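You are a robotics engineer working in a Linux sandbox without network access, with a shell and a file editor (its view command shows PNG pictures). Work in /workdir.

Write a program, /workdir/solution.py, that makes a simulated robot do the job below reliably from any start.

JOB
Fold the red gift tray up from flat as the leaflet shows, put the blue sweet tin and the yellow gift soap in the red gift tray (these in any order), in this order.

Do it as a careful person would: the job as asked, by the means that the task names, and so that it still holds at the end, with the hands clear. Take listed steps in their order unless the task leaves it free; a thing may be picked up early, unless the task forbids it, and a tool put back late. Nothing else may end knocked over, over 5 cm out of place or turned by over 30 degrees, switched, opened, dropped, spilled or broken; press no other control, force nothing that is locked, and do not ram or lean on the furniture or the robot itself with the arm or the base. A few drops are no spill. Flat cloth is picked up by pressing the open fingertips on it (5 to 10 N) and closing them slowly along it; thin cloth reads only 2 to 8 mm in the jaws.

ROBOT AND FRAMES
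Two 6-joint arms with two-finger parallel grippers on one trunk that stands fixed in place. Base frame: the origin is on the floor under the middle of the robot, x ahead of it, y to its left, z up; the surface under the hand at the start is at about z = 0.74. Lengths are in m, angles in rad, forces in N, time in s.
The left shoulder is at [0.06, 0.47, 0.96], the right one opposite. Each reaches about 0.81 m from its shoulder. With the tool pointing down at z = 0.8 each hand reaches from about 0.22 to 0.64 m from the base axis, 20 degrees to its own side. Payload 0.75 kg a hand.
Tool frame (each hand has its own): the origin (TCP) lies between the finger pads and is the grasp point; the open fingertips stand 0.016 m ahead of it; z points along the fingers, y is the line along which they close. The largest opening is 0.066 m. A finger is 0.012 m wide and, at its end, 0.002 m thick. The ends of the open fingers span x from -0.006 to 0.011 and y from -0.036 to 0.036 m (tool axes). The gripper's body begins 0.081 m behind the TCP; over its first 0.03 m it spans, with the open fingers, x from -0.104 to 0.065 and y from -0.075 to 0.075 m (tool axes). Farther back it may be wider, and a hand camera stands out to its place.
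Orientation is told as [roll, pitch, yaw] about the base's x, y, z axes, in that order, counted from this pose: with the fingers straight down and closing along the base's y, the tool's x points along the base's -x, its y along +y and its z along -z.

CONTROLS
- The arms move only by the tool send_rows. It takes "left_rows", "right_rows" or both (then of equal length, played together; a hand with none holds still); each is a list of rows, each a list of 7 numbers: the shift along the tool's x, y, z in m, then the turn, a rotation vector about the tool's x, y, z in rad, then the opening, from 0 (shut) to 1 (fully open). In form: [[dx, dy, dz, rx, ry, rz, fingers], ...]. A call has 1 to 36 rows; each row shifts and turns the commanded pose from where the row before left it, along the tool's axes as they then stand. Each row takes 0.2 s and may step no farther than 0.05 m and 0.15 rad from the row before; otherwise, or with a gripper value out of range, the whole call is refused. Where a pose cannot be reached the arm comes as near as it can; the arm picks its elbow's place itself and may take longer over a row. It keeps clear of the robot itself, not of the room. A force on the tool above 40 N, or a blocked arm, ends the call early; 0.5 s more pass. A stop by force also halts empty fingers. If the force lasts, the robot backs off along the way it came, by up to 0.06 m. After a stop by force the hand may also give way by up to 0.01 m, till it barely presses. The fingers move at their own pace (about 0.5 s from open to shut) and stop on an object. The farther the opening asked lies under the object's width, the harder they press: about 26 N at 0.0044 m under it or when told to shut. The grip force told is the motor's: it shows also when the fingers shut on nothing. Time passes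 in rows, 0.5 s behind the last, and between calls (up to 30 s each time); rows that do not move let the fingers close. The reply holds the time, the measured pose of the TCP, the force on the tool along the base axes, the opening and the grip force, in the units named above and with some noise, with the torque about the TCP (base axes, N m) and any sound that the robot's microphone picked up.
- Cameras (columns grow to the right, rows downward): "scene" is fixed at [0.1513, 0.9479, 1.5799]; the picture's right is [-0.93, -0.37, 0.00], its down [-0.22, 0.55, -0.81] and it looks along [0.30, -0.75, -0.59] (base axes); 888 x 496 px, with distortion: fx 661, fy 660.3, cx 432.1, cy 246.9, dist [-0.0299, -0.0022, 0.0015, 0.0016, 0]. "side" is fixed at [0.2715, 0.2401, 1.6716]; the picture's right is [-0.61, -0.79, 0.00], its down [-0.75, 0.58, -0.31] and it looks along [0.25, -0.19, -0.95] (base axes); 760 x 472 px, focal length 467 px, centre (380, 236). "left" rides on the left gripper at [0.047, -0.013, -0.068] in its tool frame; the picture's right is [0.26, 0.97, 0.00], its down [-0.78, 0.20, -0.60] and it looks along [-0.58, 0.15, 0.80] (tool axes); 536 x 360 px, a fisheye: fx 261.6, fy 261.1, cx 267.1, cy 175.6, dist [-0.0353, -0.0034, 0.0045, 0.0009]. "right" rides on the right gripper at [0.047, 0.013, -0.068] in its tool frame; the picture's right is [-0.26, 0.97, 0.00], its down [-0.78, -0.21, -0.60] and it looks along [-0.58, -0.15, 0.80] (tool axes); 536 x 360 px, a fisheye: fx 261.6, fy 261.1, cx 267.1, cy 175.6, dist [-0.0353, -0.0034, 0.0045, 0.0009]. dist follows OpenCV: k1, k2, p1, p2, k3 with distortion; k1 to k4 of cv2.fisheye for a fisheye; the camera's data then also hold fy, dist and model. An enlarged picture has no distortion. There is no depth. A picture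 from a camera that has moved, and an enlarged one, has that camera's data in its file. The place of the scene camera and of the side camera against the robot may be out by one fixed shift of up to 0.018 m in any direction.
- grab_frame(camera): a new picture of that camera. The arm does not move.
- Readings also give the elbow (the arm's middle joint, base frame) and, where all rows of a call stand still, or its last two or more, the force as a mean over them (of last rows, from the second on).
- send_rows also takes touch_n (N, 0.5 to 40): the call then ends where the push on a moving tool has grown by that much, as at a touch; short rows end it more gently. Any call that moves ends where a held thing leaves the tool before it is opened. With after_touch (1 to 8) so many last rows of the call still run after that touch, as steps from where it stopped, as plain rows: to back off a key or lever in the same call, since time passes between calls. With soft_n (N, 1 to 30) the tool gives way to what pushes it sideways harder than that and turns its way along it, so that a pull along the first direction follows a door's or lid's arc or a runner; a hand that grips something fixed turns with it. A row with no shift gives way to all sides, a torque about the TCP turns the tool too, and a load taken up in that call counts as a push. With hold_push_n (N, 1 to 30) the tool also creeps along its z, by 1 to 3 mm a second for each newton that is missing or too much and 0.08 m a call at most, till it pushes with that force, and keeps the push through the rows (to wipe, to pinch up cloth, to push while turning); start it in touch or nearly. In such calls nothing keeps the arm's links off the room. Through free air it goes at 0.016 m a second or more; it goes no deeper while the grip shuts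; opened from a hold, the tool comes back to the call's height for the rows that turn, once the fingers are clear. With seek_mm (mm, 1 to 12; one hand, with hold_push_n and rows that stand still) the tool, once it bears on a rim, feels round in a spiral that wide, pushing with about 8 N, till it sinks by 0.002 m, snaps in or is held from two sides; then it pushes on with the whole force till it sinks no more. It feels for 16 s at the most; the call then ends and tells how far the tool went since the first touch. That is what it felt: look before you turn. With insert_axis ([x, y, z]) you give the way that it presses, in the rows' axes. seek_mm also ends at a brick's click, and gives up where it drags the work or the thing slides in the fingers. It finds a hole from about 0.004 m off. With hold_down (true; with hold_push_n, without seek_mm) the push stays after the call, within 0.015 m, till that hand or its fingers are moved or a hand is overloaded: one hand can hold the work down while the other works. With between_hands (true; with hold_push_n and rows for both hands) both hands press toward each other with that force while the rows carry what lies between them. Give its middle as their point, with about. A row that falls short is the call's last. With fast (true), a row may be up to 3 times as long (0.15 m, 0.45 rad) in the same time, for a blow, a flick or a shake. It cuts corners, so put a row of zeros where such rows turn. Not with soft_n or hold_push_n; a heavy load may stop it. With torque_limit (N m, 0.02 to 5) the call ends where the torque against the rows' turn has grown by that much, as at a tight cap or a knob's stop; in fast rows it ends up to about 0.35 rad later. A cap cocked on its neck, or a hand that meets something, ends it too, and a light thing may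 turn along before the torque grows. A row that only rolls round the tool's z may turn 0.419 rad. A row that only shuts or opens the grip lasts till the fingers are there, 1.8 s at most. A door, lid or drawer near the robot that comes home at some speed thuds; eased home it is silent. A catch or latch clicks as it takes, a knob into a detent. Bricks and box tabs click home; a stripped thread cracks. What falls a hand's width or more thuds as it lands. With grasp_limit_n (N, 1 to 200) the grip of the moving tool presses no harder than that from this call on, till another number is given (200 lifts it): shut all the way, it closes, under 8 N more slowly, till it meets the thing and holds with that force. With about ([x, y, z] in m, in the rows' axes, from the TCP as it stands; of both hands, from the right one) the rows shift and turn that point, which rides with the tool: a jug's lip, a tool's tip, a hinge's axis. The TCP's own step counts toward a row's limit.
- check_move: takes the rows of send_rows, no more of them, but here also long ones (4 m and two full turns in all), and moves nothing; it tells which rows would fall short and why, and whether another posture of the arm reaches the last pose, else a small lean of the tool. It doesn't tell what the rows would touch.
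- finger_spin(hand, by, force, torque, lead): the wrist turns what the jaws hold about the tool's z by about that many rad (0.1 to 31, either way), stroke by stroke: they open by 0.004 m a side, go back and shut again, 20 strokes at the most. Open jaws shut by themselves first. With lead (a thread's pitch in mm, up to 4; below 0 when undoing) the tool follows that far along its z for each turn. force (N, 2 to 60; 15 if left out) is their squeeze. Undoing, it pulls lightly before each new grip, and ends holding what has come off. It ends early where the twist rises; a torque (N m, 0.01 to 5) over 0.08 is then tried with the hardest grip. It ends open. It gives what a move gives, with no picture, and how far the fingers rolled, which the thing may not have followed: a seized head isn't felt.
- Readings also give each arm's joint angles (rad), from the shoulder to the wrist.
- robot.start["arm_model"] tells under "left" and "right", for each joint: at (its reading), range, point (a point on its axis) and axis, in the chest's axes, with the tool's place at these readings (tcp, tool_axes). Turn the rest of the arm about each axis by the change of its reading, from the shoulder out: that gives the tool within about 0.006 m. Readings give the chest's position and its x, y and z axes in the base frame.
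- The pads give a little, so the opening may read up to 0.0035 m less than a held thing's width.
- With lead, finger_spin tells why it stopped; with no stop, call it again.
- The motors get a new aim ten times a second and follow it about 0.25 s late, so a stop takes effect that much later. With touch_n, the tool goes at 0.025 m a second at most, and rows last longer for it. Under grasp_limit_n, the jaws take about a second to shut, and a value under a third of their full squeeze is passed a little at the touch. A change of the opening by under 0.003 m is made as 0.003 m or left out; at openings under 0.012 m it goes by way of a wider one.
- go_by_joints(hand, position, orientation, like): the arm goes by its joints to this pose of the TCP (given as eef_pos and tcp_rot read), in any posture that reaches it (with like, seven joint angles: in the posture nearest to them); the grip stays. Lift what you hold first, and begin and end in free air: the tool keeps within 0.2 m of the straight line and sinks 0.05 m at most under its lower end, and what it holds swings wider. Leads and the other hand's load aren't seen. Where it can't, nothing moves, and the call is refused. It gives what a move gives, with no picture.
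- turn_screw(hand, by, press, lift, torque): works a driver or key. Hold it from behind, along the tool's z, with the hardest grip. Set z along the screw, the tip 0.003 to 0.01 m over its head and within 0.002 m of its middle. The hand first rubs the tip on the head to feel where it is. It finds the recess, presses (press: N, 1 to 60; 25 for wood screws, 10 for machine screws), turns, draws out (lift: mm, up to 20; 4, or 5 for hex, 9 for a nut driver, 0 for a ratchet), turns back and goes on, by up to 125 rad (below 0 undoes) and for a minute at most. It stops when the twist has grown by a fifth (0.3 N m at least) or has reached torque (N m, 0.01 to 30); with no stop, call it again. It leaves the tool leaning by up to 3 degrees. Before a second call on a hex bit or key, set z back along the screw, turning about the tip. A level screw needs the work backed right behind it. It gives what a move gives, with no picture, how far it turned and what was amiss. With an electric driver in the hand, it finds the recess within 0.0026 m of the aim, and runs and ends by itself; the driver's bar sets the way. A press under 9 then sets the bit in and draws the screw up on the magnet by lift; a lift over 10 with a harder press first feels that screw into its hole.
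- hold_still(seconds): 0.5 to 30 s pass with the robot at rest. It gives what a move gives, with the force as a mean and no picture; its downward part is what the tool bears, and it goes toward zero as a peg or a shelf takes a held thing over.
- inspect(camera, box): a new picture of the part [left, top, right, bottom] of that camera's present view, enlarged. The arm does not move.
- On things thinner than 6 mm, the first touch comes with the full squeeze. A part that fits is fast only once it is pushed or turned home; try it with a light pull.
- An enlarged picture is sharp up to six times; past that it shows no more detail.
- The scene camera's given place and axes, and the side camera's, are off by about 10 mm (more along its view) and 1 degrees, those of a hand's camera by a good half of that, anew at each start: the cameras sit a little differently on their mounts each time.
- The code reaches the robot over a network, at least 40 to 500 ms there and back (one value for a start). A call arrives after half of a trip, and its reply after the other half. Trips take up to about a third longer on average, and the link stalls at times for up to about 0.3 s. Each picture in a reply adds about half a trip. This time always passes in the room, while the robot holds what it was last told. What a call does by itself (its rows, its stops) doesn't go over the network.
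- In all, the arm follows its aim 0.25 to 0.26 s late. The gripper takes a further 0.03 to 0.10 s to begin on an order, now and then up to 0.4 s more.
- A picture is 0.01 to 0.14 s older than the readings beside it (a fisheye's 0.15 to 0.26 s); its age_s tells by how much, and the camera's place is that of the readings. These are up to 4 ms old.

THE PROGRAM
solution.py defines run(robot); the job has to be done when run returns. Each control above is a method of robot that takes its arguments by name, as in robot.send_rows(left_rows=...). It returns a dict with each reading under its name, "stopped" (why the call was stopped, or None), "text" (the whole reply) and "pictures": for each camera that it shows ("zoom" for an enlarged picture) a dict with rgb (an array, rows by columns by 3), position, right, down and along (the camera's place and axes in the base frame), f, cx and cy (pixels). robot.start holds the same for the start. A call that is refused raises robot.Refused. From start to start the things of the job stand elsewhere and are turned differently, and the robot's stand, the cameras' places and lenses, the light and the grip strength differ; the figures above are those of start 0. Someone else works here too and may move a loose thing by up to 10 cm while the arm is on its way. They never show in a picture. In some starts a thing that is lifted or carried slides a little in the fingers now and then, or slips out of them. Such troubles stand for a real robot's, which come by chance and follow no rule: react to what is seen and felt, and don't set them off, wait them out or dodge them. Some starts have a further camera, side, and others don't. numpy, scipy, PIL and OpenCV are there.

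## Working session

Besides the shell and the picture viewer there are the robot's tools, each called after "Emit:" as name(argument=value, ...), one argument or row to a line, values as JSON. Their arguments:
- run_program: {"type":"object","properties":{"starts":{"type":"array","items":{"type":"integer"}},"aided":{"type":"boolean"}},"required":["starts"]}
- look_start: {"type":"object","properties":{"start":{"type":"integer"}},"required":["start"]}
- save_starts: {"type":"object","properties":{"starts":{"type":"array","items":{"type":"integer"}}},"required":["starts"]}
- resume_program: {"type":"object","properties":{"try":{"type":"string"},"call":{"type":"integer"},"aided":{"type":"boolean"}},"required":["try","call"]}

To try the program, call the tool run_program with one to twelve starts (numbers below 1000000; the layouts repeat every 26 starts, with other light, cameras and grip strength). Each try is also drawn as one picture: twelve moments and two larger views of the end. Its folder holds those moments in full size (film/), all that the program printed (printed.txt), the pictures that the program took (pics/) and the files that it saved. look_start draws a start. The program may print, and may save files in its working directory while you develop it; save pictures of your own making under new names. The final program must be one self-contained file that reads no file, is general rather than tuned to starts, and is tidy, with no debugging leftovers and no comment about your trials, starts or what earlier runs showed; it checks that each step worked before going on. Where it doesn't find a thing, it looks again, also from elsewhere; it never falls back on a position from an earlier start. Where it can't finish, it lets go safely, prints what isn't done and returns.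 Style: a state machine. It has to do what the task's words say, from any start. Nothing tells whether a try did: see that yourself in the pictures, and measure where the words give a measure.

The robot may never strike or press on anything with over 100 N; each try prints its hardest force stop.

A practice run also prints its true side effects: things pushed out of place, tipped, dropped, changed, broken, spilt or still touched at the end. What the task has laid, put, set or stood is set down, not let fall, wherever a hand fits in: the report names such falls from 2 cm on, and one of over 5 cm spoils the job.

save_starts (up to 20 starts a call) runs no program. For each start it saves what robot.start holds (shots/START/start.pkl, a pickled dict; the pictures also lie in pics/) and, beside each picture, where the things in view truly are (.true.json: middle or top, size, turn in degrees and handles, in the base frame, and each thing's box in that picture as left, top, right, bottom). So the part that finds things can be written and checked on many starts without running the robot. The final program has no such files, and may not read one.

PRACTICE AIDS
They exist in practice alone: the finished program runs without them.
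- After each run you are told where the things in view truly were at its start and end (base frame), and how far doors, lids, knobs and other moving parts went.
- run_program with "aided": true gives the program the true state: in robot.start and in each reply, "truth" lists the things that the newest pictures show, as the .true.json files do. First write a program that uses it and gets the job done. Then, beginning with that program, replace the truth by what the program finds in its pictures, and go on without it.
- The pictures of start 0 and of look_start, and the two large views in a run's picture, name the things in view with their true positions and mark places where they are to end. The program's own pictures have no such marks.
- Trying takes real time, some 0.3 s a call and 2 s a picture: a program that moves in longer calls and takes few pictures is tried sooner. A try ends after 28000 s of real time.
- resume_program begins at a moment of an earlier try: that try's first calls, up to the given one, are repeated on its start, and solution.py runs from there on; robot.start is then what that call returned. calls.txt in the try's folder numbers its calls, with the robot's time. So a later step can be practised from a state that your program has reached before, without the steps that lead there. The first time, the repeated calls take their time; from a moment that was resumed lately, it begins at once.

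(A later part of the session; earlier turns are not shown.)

Emit:
run_program(
  starts=[2,17,16,8],
  aided=true,
)

```text
start 2: the program ran to its end; ended at 560 s after 221 calls; force stops 0; side effects: none; picture: runs/069_start2/film.png
truly, at the start (base frame, m): red gift tray middle [0.494, -0.047, 0.741], turned -66.0 degrees; blue sweet tin middle [0.491, 0.455, 0.76], turned -33.0 degrees; red gift tray inside top [0.497, -0.045, 0.742], turned -66.0 degrees; yellow gift soap middle [0.352, -0.235, 0.756], turned 67.0 degrees; red gift tray front wall middle [0.405, -0.086, 0.741], turned to 0.0 degrees (shut 90.0, open 0.0); red gift tray left front ear middle [0.352, 0.038, 0.741], turned to 0.0 degrees (shut 90.0, open 0.0); red gift tray right front ear middle [0.46, -0.209, 0.741], turned to 0.0 degrees (shut 90.0, open 0.0); red gift tray left outer wall middle [0.44, 0.074, 0.741], turned to 0.0 degrees (shut 90.0, open 0.0); red gift tray right outer wall middle [0.547, -0.168, 0.741], turned to 0.0 degrees (shut 90.0, open 0.0); red gift tray left inner wall middle [0.418, 0.125, 0.741], turned to 0.0 degrees (shut 90.0, open 0.0); red gift tray left wall top middle [0.429, 0.1, 0.741], turned to 0.0 degrees (shut 90.0, open 0.0); red gift tray right wall top middle [0.558, -0.194, 0.741], turned to 0.0 degrees (shut 90.0, open 0.0); red gift tray right inner wall middle [0.569, -0.219, 0.741], turned to 0.0 degrees (shut 90.0, open 0.0); red gift tray back wall middle [0.582, -0.008, 0.741], turned to 0.0 degrees (shut 90.0, open 0.0); red gift tray left back ear middle [0.527, 0.115, 0.741], turned to 0.0 degrees (shut 90.0, open 0.0); red gift tray right back ear middle [0.635, -0.132, 0.741], turned to 0.0 degrees (shut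 90.0, open 0.0)
truly, at the end (base frame, m): red gift tray middle [0.393, 0.001, 0.741], turned -91.0 degrees; blue sweet tin middle [0.491, 0.455, 0.76], turned -33.0 degrees; red gift tray inside top [0.397, 0.001, 0.742], turned -91.0 degrees; yellow gift soap middle [0.519, -0.329, 0.756], turned 0.0 degrees; red gift tray left front ear middle [0.317, 0.137, 0.765], turned to -0.0 degrees (shut 90.0, open 0.0); red gift tray right front ear middle [0.315, -0.134, 0.765], turned to 0.5 degrees (shut 90.0, open 0.0); red gift tray left inner wall middle [0.395, 0.189, 0.742], turned to 0.1 degrees (shut 90.0, open 0.0); red gift tray right inner wall middle [0.391, -0.187, 0.741], turned to 0.0 degrees (shut 90.0, open 0.0); red gift tray left wall top middle [0.394, 0.161, 0.741], turned to -0.1 degrees (shut 90.0, open 0.0); red gift tray right wall top middle [0.391, -0.159, 0.741], turned to -0.1 degrees (shut 90.0, open 0.0); red gift tray left outer wall middle [0.394, 0.133, 0.741], turned to 0.4 degrees (shut 90.0, open 0.0); red gift tray right outer wall middle [0.392, -0.131, 0.741], turned to 0.2 degrees (shut 90.0, open 0.0); red gift tray left back ear middle [0.471, 0.135, 0.765], turned to -0.1 degrees (shut 90.0, open 0.0); red gift tray right back ear middle [0.468, -0.135, 0.765], turned to 0.4 degrees (shut 90.0, open 0.0); red gift tray front wall middle [0.315, 0.002, 0.766], turned to 75.5 degrees (shut 90.0, open 0.0); red gift tray back wall middle [0.47, 0.0, 0.766], turned to 75.5 degrees (shut 90.0, open 0.0)
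truly, parts that move: red gift tray front wall turns from 90 (shut) to 0 (open) degrees: 0 at the start, 0 to 127.8 on the way, 75.5 at the end; red gift tray left front ear turns from 90 (shut) to 0 (open) degrees: 0 at the start, 0 to 7.2 on the way, -0 at the end; red gift tray right front ear turns from 90 (shut) to 0 (open) degrees: 0 at the start, 0 to 1.2 on the way, 0.5 at the end; red gift tray left outer wall turns from 90 (shut) to 0 (open) degrees: 0 at the start, 0 to 8.2 on the way, 0.4 at the end; red gift tray right outer wall turns from 90 (shut) to 0 (open) degrees: 0 at the start, 0 to 0.9 on the way, 0.2 at the end; red gift tray left inner wall turns from 90 (shut) to 0 (open) degrees: 0 at the start, 0 to 3.5 on the way, 0.1 at the end; red gift tray left wall top turns from 90 (shut) to 0 (open) degrees: 0 at the start, -0.1 to 3.9 on the way, -0.1 at the end; red gift tray right wall top turns from 90 (shut) to 0 (open) degrees: 0 at the start, -0.2 to 0 on the way, -0.1 at the end

start 17: the program ran to its end; ended at 505 s after 182 calls; force stops 0; side effects: none; picture: runs/069_start17/film.png
truly, at the start (base frame, m): red gift tray middle [0.392, -0.025, 0.741], turned 64.0 degrees; blue sweet tin middle [0.639, 0.362, 0.76], turned 29.0 degrees; red gift tray inside top [0.389, -0.023, 0.742], turned 64.0 degrees; yellow gift soap middle [0.583, -0.303, 0.756], turned -17.0 degrees; red gift tray left front ear middle [0.418, -0.189, 0.741], turned to 0.0 degrees (shut 90.0, open 0.0); red gift tray left wall top middle [0.321, -0.169, 0.741], turned to 0.0 degrees (shut 90.0, open 0.0); red gift tray left inner wall middle [0.309, -0.194, 0.741], turned to 0.0 degrees (shut 90.0, open 0.0); red gift tray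 left outer wall middle [0.334, -0.143, 0.741], turned to 0.0 degrees (shut 90.0, open 0.0); watch pillow middle [0.38, 0.645, 0.758], turned -90.0 degrees; red gift tray left back ear middle [0.247, -0.104, 0.741], turned to 0.0 degrees (shut 90.0, open 0.0); red gift tray front wall middle [0.479, -0.068, 0.741], turned to 0.0 degrees (shut 90.0, open 0.0); ring pad middle [0.38, 0.555, 0.758], turned -90.0 degrees; red gift tray back wall middle [0.305, 0.018, 0.741], turned to 0.0 degrees (shut 90.0, open 0.0); teal box lid middle [0.525, 0.6, 0.763], turned -90.0 degrees; red gift tray right outer wall middle [0.45, 0.093, 0.741], turned to 0.0 degrees (shut 90.0, open 0.0); red gift tray right front ear middle [0.538, 0.054, 0.741], turned to 0.0 degrees (shut 90.0, open 0.0)
truly, at the end (base frame, m): red gift tray middle [0.392, -0.005, 0.741], turned 90.0 degrees; blue sweet tin middle [0.639, 0.362, 0.76], turned 29.0 degrees; red gift tray inside top [0.388, -0.005, 0.742], turned 90.0 degrees; yellow gift soap middle [0.583, -0.303, 0.756], turned -17.0 degrees; red gift tray left back ear middle [0.314, -0.14, 0.765], turned to 0.7 degrees (shut 90.0, open 0.0); red gift tray right back ear middle [0.315, 0.131, 0.765], turned to -0.2 degrees (shut 90.0, open 0.0); red gift tray right inner wall middle [0.392, 0.184, 0.742], turned to 0.1 degrees (shut 90.0, open 0.0); red gift tray left inner wall middle [0.391, -0.193, 0.741], turned to 0.1 degrees (shut 90.0, open 0.0); red gift tray right wall top middle [0.392, 0.156, 0.742], turned to -0.1 degrees (shut 90.0, open 0.0); red gift tray left wall top middle [0.391, -0.165, 0.741], turned to -0.1 degrees (shut 90.0, open 0.0); red gift tray left outer wall middle [0.391, -0.137, 0.741], turned to 0.0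 degrees (shut 90.0, open 0.0); red gift tray right outer wall middle [0.392, 0.127, 0.741], turned to 0.6 degrees (shut 90.0, open 0.0); red gift tray right front ear middle [0.465, 0.13, 0.766], turned to 0.3 degrees (shut 90.0, open 0.0); red gift tray left front ear middle [0.464, -0.14, 0.766], turned to 0.5 degrees (shut 90.0, open 0.0); red gift tray back wall middle [0.314, -0.004, 0.766], turned to 75.0 degrees (shut 90.0, open 0.0); red gift tray front wall middle [0.464, -0.005, 0.767], turned to 85.9 degrees (shut 90.0, open 0.0)
truly, parts that move: red gift tray left front ear turns from 90 (shut) to 0 (open) degrees: 0 at the start, -14.2 to 0.5 on the way, 0.5 at the end; red gift tray left wall top turns from 90 (shut) to 0 (open) degrees: 0 at the start, -0.1 to 0 on the way, -0.1 at the end; red gift tray left inner wall turns from 90 (shut) to 0 (open) degrees: 0 at the start, 0 to 0.2 on the way, 0.1 at the end; red gift tray left outer wall turns from 90 (shut) to 0 (open) degrees: 0 at the start, 0 to 0.9 on the way, 0 at the end; red gift tray left back ear turns from 90 (shut) to 0 (open) degrees: 0 at the start, 0 to 1.2 on the way, 0.7 at the end; red gift tray front wall turns from 90 (shut) to 0 (open) degrees: 0 at the start, 0 to 144.6 on the way, 85.9 at the end; red gift tray back wall turns from 90 (shut) to 0 (open) degrees: 0 at the start, -0.1 to 126.6 on the way, 75 at the end; red gift tray right outer wall turns from 90 (shut) to 0 (open) degrees: 0 at the start, 0 to 0.6 on the way, 0.6 at the end

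start 16: the program ran to its end; ended at 470 s after 177 calls; force stops 0; side effects: none; picture: runs/069_start16/film.png
truly, at the start (base frame, m): red gift tray middle [0.378, 0.065, 0.741], turned -79.0 degrees; blue sweet tin middle [0.32, 0.31, 0.76], turned 40.0 degrees; red gift tray inside top [0.382, 0.066, 0.742], turned -79.0 degrees; yellow gift soap middle [0.533, -0.311, 0.756], turned -126.0 degrees; red gift tray left outer wall middle [0.353, 0.195, 0.741], turned to 0.0 degrees (shut 90.0, open 0.0); red gift tray left wall top middle [0.348, 0.222, 0.741], turned to 0.0 degrees (shut 90.0, open 0.0); red gift tray left back ear middle [0.446, 0.216, 0.741], turned to 0.0 degrees (shut 90.0, open 0.0); red gift tray left inner wall middle [0.342, 0.25, 0.741], turned to 0.0 degrees (shut 90.0, open 0.0); red gift tray right front ear middle [0.31, -0.086, 0.741], turned to 0.0 degrees (shut 90.0, open 0.0); red gift tray left front ear middle [0.258, 0.18, 0.741], turned to 0.0 degrees (shut 90.0, open 0.0); red gift tray right inner wall middle [0.414, -0.12, 0.741], turned to 0.0 degrees (shut 90.0, open 0.0); red gift tray right wall top middle [0.408, -0.092, 0.741], turned to 0.0 degrees (shut 90.0, open 0.0); red gift tray back wall middle [0.473, 0.083, 0.741], turned to 0.0 degrees (shut 90.0, open 0.0); red gift tray right outer wall middle [0.403, -0.065, 0.741], turned to 0.0 degrees (shut 90.0, open 0.0); red gift tray front wall middle [0.283, 0.047, 0.741], turned to 0.0 degrees (shut 90.0, open 0.0); red gift tray right back ear middle [0.497, -0.049, 0.741], turned to 0.0 degrees (shut 90.0, open 0.0)
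truly, at the end (base frame, m): red gift tray middle [0.387, -0.001, 0.741], turned -90.0 degrees; blue sweet tin middle [0.515, 0.331, 0.76], turned 71.0 degrees; red gift tray inside top [0.391, -0.001, 0.742], turned -90.0 degrees; yellow gift soap middle [0.533, -0.311, 0.756], turned -126.0 degrees; red gift tray left front ear middle [0.31, 0.133, 0.765], turned to 0.3 degrees (shut 90.0, open 0.0); red gift tray right front ear middle [0.311, -0.137, 0.765], turned to 0.2 degrees (shut 90.0, open 0.0); red gift tray left inner wall middle [0.386, 0.187, 0.742], turned to 0.0 degrees (shut 90.0, open 0.0); red gift tray left wall top middle [0.386, 0.159, 0.741], turned to -0.0 degrees (shut 90.0, open 0.0); red gift tray right inner wall middle [0.388, -0.19, 0.741], turned to 0.1 degrees (shut 90.0, open 0.0); red gift tray right wall top middle [0.388, -0.162, 0.741], turned to -0.1 degrees (shut 90.0, open 0.0); red gift tray left outer wall middle [0.386, 0.131, 0.741], turned to 0.5 degrees (shut 90.0, open 0.0); red gift tray right outer wall middle [0.388, -0.133, 0.741], turned to 0.2 degrees (shut 90.0, open 0.0); red gift tray left back ear middle [0.462, 0.134, 0.765], turned to -4.4 degrees (shut 90.0, open 0.0); red gift tray right back ear middle [0.463, -0.136, 0.765], turned to -4.4 degrees (shut 90.0, open 0.0); red gift tray front wall middle [0.31, -0.002, 0.766], turned to 75.7 degrees (shut 90.0, open 0.0); red gift tray back wall middle [0.46, -0.001, 0.767], turned to 85.9 degrees (shut 90.0, open 0.0)
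truly, parts that move: red gift tray left outer wall turns from 90 (shut) to 0 (open) degrees: 0 at the start, -0.1 to 0.5 on the way, 0.5 at the end; red gift tray left wall top turns from 90 (shut) to 0 (open) degrees: 0 at the start, -0.1 to 0 on the way, -0 at the end; red gift tray left back ear turns from 90 (shut) to 0 (open) degrees: 0 at the start, -16.8 to 0 on the way, -4.4 at the end; red gift tray left inner wall turns from 90 (shut) to 0 (open) degrees: 0 at the start, 0 to 0.2 on the way, 0 at the end; red gift tray right front ear turns from 90 (shut) to 0 (open) degrees: 0 at the start, 0 to 0.5 on the way, 0.2 at the end; red gift tray left front ear turns from 90 (shut) to 0 (open) degrees: 0 at the start, 0 to 0.4 on the way, 0.3 at the end; red gift tray right inner wall turns from 90 (shut) to 0 (open) degrees: 0 at the start, 0 to 0.1 on the way, 0.1 at the end; red gift tray right wall top turns from 90 (shut) to 0 (open) degrees: 0 at the start, -0.1 to 0 on the way, -0.1 at the end

start 8: the program ran to its end; ended at 471 s after 180 calls; force stops 1, the hardest at 40 N; side effects: none; picture: runs/069_start8/film.png
truly, at the start (base frame, m): red gift tray middle [0.419, 0.028, 0.741], turned 112.0 degrees; blue sweet tin middle [0.679, 0.221, 0.76], turned 138.0 degrees; red gift tray inside top [0.416, 0.026, 0.742], turned 112.0 degrees; yellow gift soap middle [0.561, -0.246, 0.756], turned -50.0 degrees; watch pillow middle [0.43, 0.695, 0.758], turned -90.0 degrees; ring pad middle [0.43, 0.605, 0.758], turned -90.0 degrees; lantern panel middle [0.609, -0.74, 0.796], turned -90.0 degrees; lantern panel middle [0.646, -0.74, 0.796], turned -90.0 degrees; teal box lid middle [0.575, 0.65, 0.763], turned -90.0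 degrees; battery candle middle [0.62, -0.61, 0.768], turned -90.0 degrees; lantern panel middle [0.683, -0.74, 0.796], turned -90.0 degrees; panel rack middle [0.665, -0.74, 0.752], turned -90.0 degrees
truly, at the end (base frame, m): red gift tray middle [0.38, -0.004, 0.741], turned 90.0 degrees; blue sweet tin middle [0.679, 0.221, 0.76], turned 138.0 degrees; red gift tray inside top [0.376, -0.004, 0.742], turned 90.0 degrees; yellow gift soap middle [0.506, -0.343, 0.756], turned 0.0 degrees; red gift tray right back ear middle [0.303, 0.131, 0.765], turned to 0.2 degrees (shut 90.0, open 0.0); red gift tray left back ear middle [0.304, -0.14, 0.765], turned to 0.3 degrees (shut 90.0, open 0.0); red gift tray right inner wall middle [0.38, 0.184, 0.741], turned to 0.1 degrees (shut 90.0, open 0.0); red gift tray left inner wall middle [0.381, -0.193, 0.741], turned to 0.1 degrees (shut 90.0, open 0.0); red gift tray right wall top middle [0.38, 0.156, 0.741], turned to -0.1 degrees (shut 90.0, open 0.0); red gift tray left wall top middle [0.381, -0.165, 0.741], turned to -0.1 degrees (shut 90.0, open 0.0); red gift tray right outer wall middle [0.38, 0.128, 0.741], turned to 0.0 degrees (shut 90.0, open 0.0); red gift tray left outer wall middle [0.38, -0.136, 0.741], turned to 0.1 degrees (shut 90.0, open 0.0); red gift tray right front ear middle [0.454, 0.131, 0.765], turned to -0.2 degrees (shut 90.0, open 0.0); red gift tray left front ear middle [0.454, -0.139, 0.765], turned to -0.2 degrees (shut 90.0, open 0.0); red gift tray back wall middle [0.303, -0.005, 0.766], turned to 76.3 degrees (shut 90.0, open 0.0); red gift tray front wall middle [0.454, -0.004, 0.767], turned to 83.4 degrees (shut 90.0, open 0.0)
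truly, parts that move: red gift tray right inner wall turns from 90 (shut) to 0 (open) degrees: 0 at the start, 0 to 0.3 on the way, 0.1 at the end; red gift tray right wall top turns from 90 (shut) to 0 (open) degrees: 0 at the start, -0.3 to 0 on the way, -0.1 at the end; red gift tray right outer wall turns from 90 (shut) to 0 (open) degrees: 0 at the start, 0 to 0.2 on the way, 0 at the end; red gift tray right front ear turns from 90 (shut) to 0 (open) degrees: 0 at the start, -7.2 to 0 on the way, -0.2 at the end; red gift tray left back ear turns from 90 (shut) to 0 (open) degrees: 0 at the start, 0 to 0.4 on the way, 0.3 at the end; red gift tray right back ear turns from 90 (shut) to 0 (open) degrees: 0 at the start, 0 to 0.2 on the way, 0.2 at the end; red gift tray left inner wall turns from 90 (shut) to 0 (open) degrees: 0 at the start, 0 to 0.2 on the way, 0.1 at the end; red gift tray left wall top turns from 90 (shut) to 0 (open) degrees: 0 at the start, -0.2 to 0 on the way, -0.1 at the end
```

```bash
cd /workdir; ./st 069; for s in 2 17 16 8; do grep -E 'overfold' runs/069_start$s/log.txt | sed 's/^  \.//; s/overfold:[0-9]* //; s/  */ /g; s/-0\([, ]\)/0\1/g' | sed -n '3,6p'; echo; done; grep -h SEEN runs/069_start*/log.txt | grep ' F[0-9]' | sed 's/ g[0-9]* / /' | cut -c1-100
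```

```text
== 069_start16
0:calib_c. 46:set_a.bst 63:drag_b.fw 71:raise_w.fw 
  >raise_wall far wall: the wall is not in the fingers
 104:drag_b.fw 112:raise_w.fw 143:raise_w.nw 177:fold_e.rnw 
  >stopped
  >[177 468s] END (387,-1,0) N76 F86 LF-4 RF-4
== 069_start17
0:calib_c. 48:drag_b.fw 58:drag_b.fw 68:raise_w.fw 104:raise_w.nw 
  >raise_wall near wall: the wall is not in the fingers
 141:drag_b.nw 150:raise_w.nw 182:fold_e.rnw 
  >stopped
  >[182 503s] END (392,-5,0) N75 F86
== 069_start2
0:calib_c. 
  !15 ['left hand out of reach, approached as far as the arm can: row 7 (row 7: the arm is stretched; short by 0.
 47:set_a.ygs 66:drag_b.fw 75:raise_w.fw 
  >raise_wall far wall: the wall is not in the fingers
 110:raise_w.fw 
  >raise_wall far wall: the wall is not in the fingers
 145:drag_b.fw 155:raise_w.fw 187:raise_w.nw 221:raise_w.fw 
  >stopped
  >[221 559s] END (393,1,-1) N76 F76
== 069_start8
0:calib_c. 48:set_a.ygs 67:drag_b.fw 79:drag_b.fw 90:raise_w.fw 127:raise_w.nw 
  !135 ['stopped in row 5 (right hand): passed its limit at 40 N 
  >raise_wall near wall: stopped in row 5 (right hand): the force on the tool passed its limit at 40 N 
 150:raise_w.nw 180:fold_e.rnw 
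  >stopped
  >[180 469s] END (380,-4,0) N76 F83
178 (428,0,0) F76 |l 58,77,3 e-1,4,0 F-6,5,10 w65.9
179 (430,-1,0) F92 |l 50,78,24 e1,0,1 F3,-2,5 w65.1
180 (419,-3,3) F121 |l 54,78,11 e6,1,1 F7,-3,8 w22.6
182 (413,-3,3) F76 |l 72,79,24 e2,3,1 F-4,4,9 w64.7

95 (433,-5,-1) F76 |l 58,83,4 e3,6,1 F4,-1,16 w66.0
96 (433,-5,-1) F91 |l 50,84,24 e-2,1,0 F-2,-2,14 w64.9
97 (432,-4,-1) F144 LF-13 RF-13 |l 40,85,11 e4,4,0 F3,-2,12 w20.7
99 (431,-4,-1) F86 |l 56,85,25 e3,3,0 F-3,3,12 w64.8

134 (426,-1,0) F74 |l 63,75,2 e1,3,-1 F2,-1,10 w65.9
135 (425,0,0) F91 |l 54,75,23 e-3,1,0 F0,-1,9 w64.3
136 (425,1,0) F145 LF-16 RF-16 |l 41,75,11 e1,2,2 F0,1,12 w21.6
138 (423,0,0) F86 LF-4 RF-4 |l 59,75,24 e0,2,1 F-3,4,9 w65.3

117 (418,-4,0) F76 |l 72,79,3 e1,4,0 F-3,3,13 w66.0
118 (418,-3,0) F92 |l 63,79,24 e-2,0,1 F0,-2,16 w64.7
120 (416,-1,0) F141 LF-6 RF-6 |l 53,81,11 e3,4,1 F3,0,9 w22.8
122 (414,-3,0) F84 |l 69,81,25 e0,2,1 F0,0,4 w65.7

[104 246s] SEEN (349,-1,3) F30 1.00  TRUE (346,-3,3) F32
[112 269s] SEEN (370,-0,1) F29 1.00  TRUE (367,-2,1) F32
[143 368s] SEEN (425,4,1) F87 0.97  TRUE (422,1,0) F86 LF-4 RF-4
[177 468s] SEEN (386,1,0) N82 F82 0.88  TRUE (387,-1,0) N76 F86 LF-4 RF-4
[104 293s] SEEN (429,-2,-0) F88 1.00  TRUE (430,-3,0) F86
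[141 381s] SEEN (441,-1,-0) F88 1.00  TRUE (442,-2,-1) F86
[150 406s] SEEN (428,1,-0) F88 0.99  TRUE (429,0,-1) F86
[182 503s] SEEN (385,-4,0) N82 F80 0.82  TRUE (392,-5,0) N75 F86
[145 331s] SEEN (338,-31,4) F15 1.00  TRUE (339,-29,5) F17
[155 358s] SEEN (372,-2,1) F16 1.00  TRUE (374,0,1) F17
[187 461s] SEEN (412,-4,3) F77 1.00  TRUE (413,-3,3) F76
[221 559s] SEEN (387,-1,-1) N82 F70 0.87  TRUE (393,1,-1) N76 F76
[127 331s] SEEN (426,-1,0) F85 0.99  TRUE (414,-3,0) F84
[150 378s] SEEN (429,-1,-0) F85 1.00  TRUE (417,-3,0) F84
[180 469s] SEEN (389,-3,0) N81 F80 0.90  TRUE (380,-4,0) N76 F83
```

```bash
cd /workdir; f(){ W=210 ./le $1 $2 $3| sed 's/pinch_up:[0-9]* //; s/raise_wall:[0-9]* //' | grep -v ' fly \| land '; echo; }; f 069_start16 76 88; f 069_start2 80 92; f 069_start2 115 126;  f 069_start17 110 122; f 069_start8 130 135
```

```text
76 grip (365,0,2) |l 95,81,2 e0,1,0 F2,-2,17 w59.7
77 sweep (362,-2,4) |l 97,81,2 e-2,2,-1 F17,-6,18 w56.7
78 sweep (362,-3,4) F5 |l 96,82,4 e-3,2,-1 F16,-6,18 w56.4
79 (362,-3,4) F5 |r 95,-80,3 e-2,-1,0 F16,5,20 w63.7
80 grip (360,-3,4) F5 |r 95,-80,2 e-3,-1,0 F11,2,21 w61.6
81 (360,-3,5) F5 |l 100,80,5 e2,0,1 F3,-3,0 w44.0
82 (360,-3,5) F5 |l 97,82,7 e-1,2,-6 F5,-4,-3 w65.6
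83 sweep (357,-3,4) F33 |r 91,-81,15 e-6,-1,0 F10,4,23 w59.1
84 sweep (353,-4,5) F49 |r 90,-80,22 e-2,0,-3 F8,0,20 w48.6
85 (352,-4,5) F50 |l 100,69,27 e2,-2,3 F5,-5,0 w44.6
86 grip (353,-4,5) F49 |l 99,70,26 e1,-1,1 F2,-1,2 w5.9
87 let_go (353,-4,5) F50 |r 90,-79,23 e1,0,1 F-5,-5,7 w46.7
88 let_go (353,-4,5) F50 |r 94,-80,28 e4,0,6 F-1,-2,4 w64.8

81 (381,-6,3) |l 93,81,2 e-1,2,0 F6,-7,12 w65.5 |r 91,-84,2 e0,-1,0 F1,2,16 w65.5
82 grip (381,-6,2) |l 91,83,2 e-2,2,0 F3,-2,12 w60.8
83 sweep (376,-9,5) |l 93,82,2 e-6,4,-1 F14,-5,15 w56.6
84 sweep (375,-10,6) |l 88,82,4 e-13,4,-2 F7,-2,19 w45.2
85 (374,-10,5) |r 93,-86,3 e-3,-2,-1 F18,6,15 w64.7
86 grip (373,-10,5) |r 92,-85,3 e-5,-2,-1 F8,1,17 w60.8
87 (373,-10,5) |l 88,83,5 e0,1,1 F6,-5,4 w45.2
88 (373,-10,5) |l 89,84,13 e1,2,1 F6,-4,-2 w65.9
89 sweep (371,-11,5) |r 81,-84,12 e-12,-1,-4 F5,1,23 w45.2
90 sweep (378,-6,5) |r 73,-84,20 e-6,3,-7 F3,-1,18 w43.3
91 (378,-6,5) |l 86,65,27 e1,1,2 F5,-4,0 w44.9
92 grip (378,-6,5) |l 85,65,27 e1,2,2 F-11,8,0 w0.0

116 (375,-27,5) |l 93,79,2 e-1,1,0 F8,-8,13 w65.5 |r 91,-84,2 e-1,-1,0 F0,2,15 w65.9
117 grip (376,-27,5) |l 91,79,2 e-2,1,0 F-1,-2,13 w61.6
118 sweep (371,-29,7) |l 92,79,2 e-6,3,-1 F10,-5,14 w57.7
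119 sweep (371,-29,7) F5 |l 92,80,5 e-6,3,-1 F14,-8,14 w57.7
120 (369,-29,7) F6 |r 90,-88,3 e-4,-2,-1 F19,6,16 w64.7
121 grip (369,-29,7) F6 |r 88,-88,3 e-6,-2,-1 F8,1,17 w61.6
122 (368,-29,7) F5 |l 95,79,6 e2,0,1 F6,-7,2 w44.5
123 (368,-30,7) F5 |l 93,80,12 e0,1,-1 F6,-7,-2 w65.9
124 sweep (366,-30,7) F34 |r 85,-87,15 e-8,-2,-1 F12,2,22 w59.7
125 sweep (363,-29,6) F17 |r 82,-84,20 e-8,0,-6 F1,-3,21 w43.7
126 (362,-29,7) F21 |l 96,71,23 e5,6,-2 F-4,7,0 w45.6

112 (430,-3,0) F86 |l -94,84,2 e1,0,0 F-4,-2,21 w65.8 |r -93,-80,2 e1,-1,0 F1,0,11 w65.8
113 grip (430,-2,0) F86 |l -94,84,2 e0,1,0 F-2,-3,20 w60.9
114 sweep (432,-3,-1) F86 |l -94,84,2 e1,2,-1 F-14,6,22 w59.3
115 sweep (433,-4,-2) N5 F86 |l -95,83,5 e2,2,-1 F-13,3,20 w59.2
116 (433,-3,-1) F86 |r -93,-82,3 e2,-1,-1 F-12,-5,18 w64.9
117 grip (434,-3,-1) F86 |r -93,-82,3 e4,-1,-1 F-11,-5,20 w62.7
118 (434,-3,-1) F86 |l -86,88,5 e2,2,1 F-6,3,5 w45.6
119 (435,-4,-2) F86 |l -89,89,6 e1,5,-6 F1,-2,-2 w65.6
120 sweep (435,-4,-2) F86 |r -81,-83,11 e11,-2,-3 F-7,-2,13 w45.1
121 sweep (435,-4,-2) F86 |r -75,-83,18 e11,-2,-6 F-11,-4,17 w44.2
122 (435,-4,-2) F86 |l -82,74,20 e4,5,-3 F-1,1,0 w44.0

131 (414,-3,0) F84 |l -87,83,3 e-4,4,-3 F-5,3,9 w65.7 |r -82,-79,2 e0,-1,0 F0,0,14 w65.7
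132 grip (413,-3,1) F84 |l -85,83,3 e-4,3,-3 F-3,0,12 w50.2
133 sweep (415,-4,0) F84 |l -82,83,4 e-1,2,-2 F-9,4,8 w43.6
134 sweep (415,-4,0) F84 |l -79,84,5 e3,4,-4 F-7,4,7 w43.6
 EXTRA 135 ['stopped in row 5 (right hand): passed its limit at 40 N 
135 (417,-3,0) F84 |r -83,-79,3 e0,0,0 F-1,-1,2 w66.0
raise_wall near wall: stopped in row 5 (right hand): passed its limit at 40 N 
```

```bash
cd /workdir/src; python tv4.py ../runs/069_start17/look0182.pkl
```

```text
(390,0,0) N80 F88 | (385,-4,0) N82 F80 | (392,-5,0) N75 F86
```

View /workdir/pics/a.png

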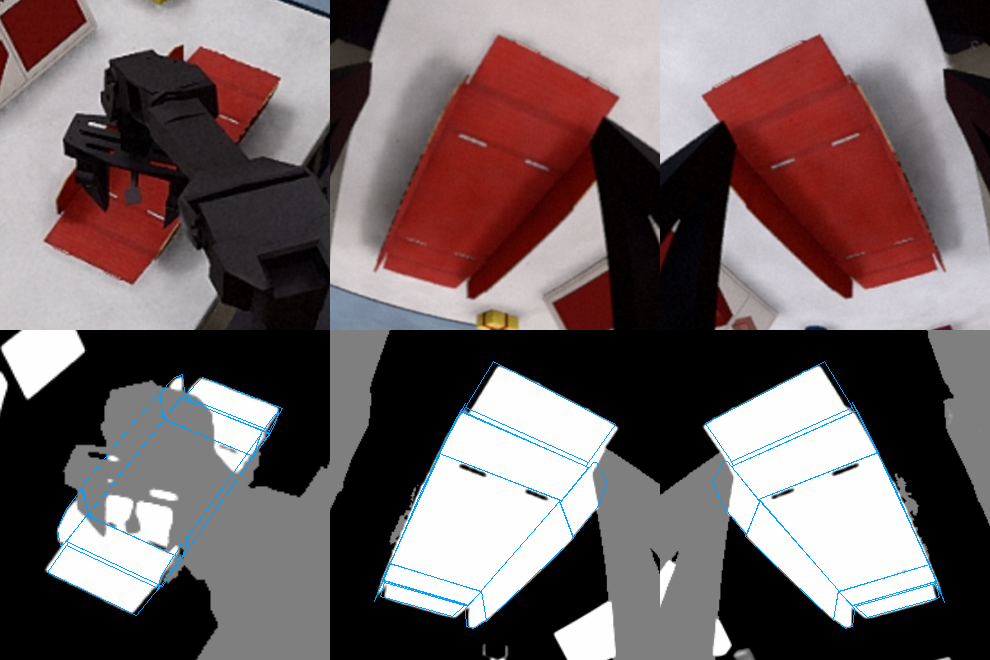

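```bash
cd /workdir; ls; wc -l src/*.py; cat src/build.sh
```

```text
dev
le
lg
pics
runs
shots
solution.py
src
st
start0
   436 src/a_arm.py
    37 src/b2_cal.py
   401 src/b_vision.py
   679 src/c_steps.py
     2 src/d_run.py
   104 src/dev.py
    96 src/e.py
     7 src/ed.py
    21 src/k1.py
     9 src/k2.py
    18 src/k3.py
    10 src/k4.py
    14 src/k5.py
    41 src/mock.py
    22 src/tv1.py
    15 src/tv2.py
    15 src/tv3.py
    43 src/tv4.py
    14 src/tv5.py
     9 src/tv6.py
  1993 total
#!/bin/bash
# usage: build.sh final | build.sh 'python lines for the dev harness'
cd /workdir/src
if [ "$1" = final ]; then cat a_arm.py b_vision.py b2_cal.py c_steps.py d_run.py > ../solution.py
else cat a_arm.py b_vision.py b2_cal.py c_steps.py d_run.py dev.py > ../solution.py; echo "$1" >> ../solution.py; fi
python -m py_compile ../solution.py && rm -rf ../__pycache__
```

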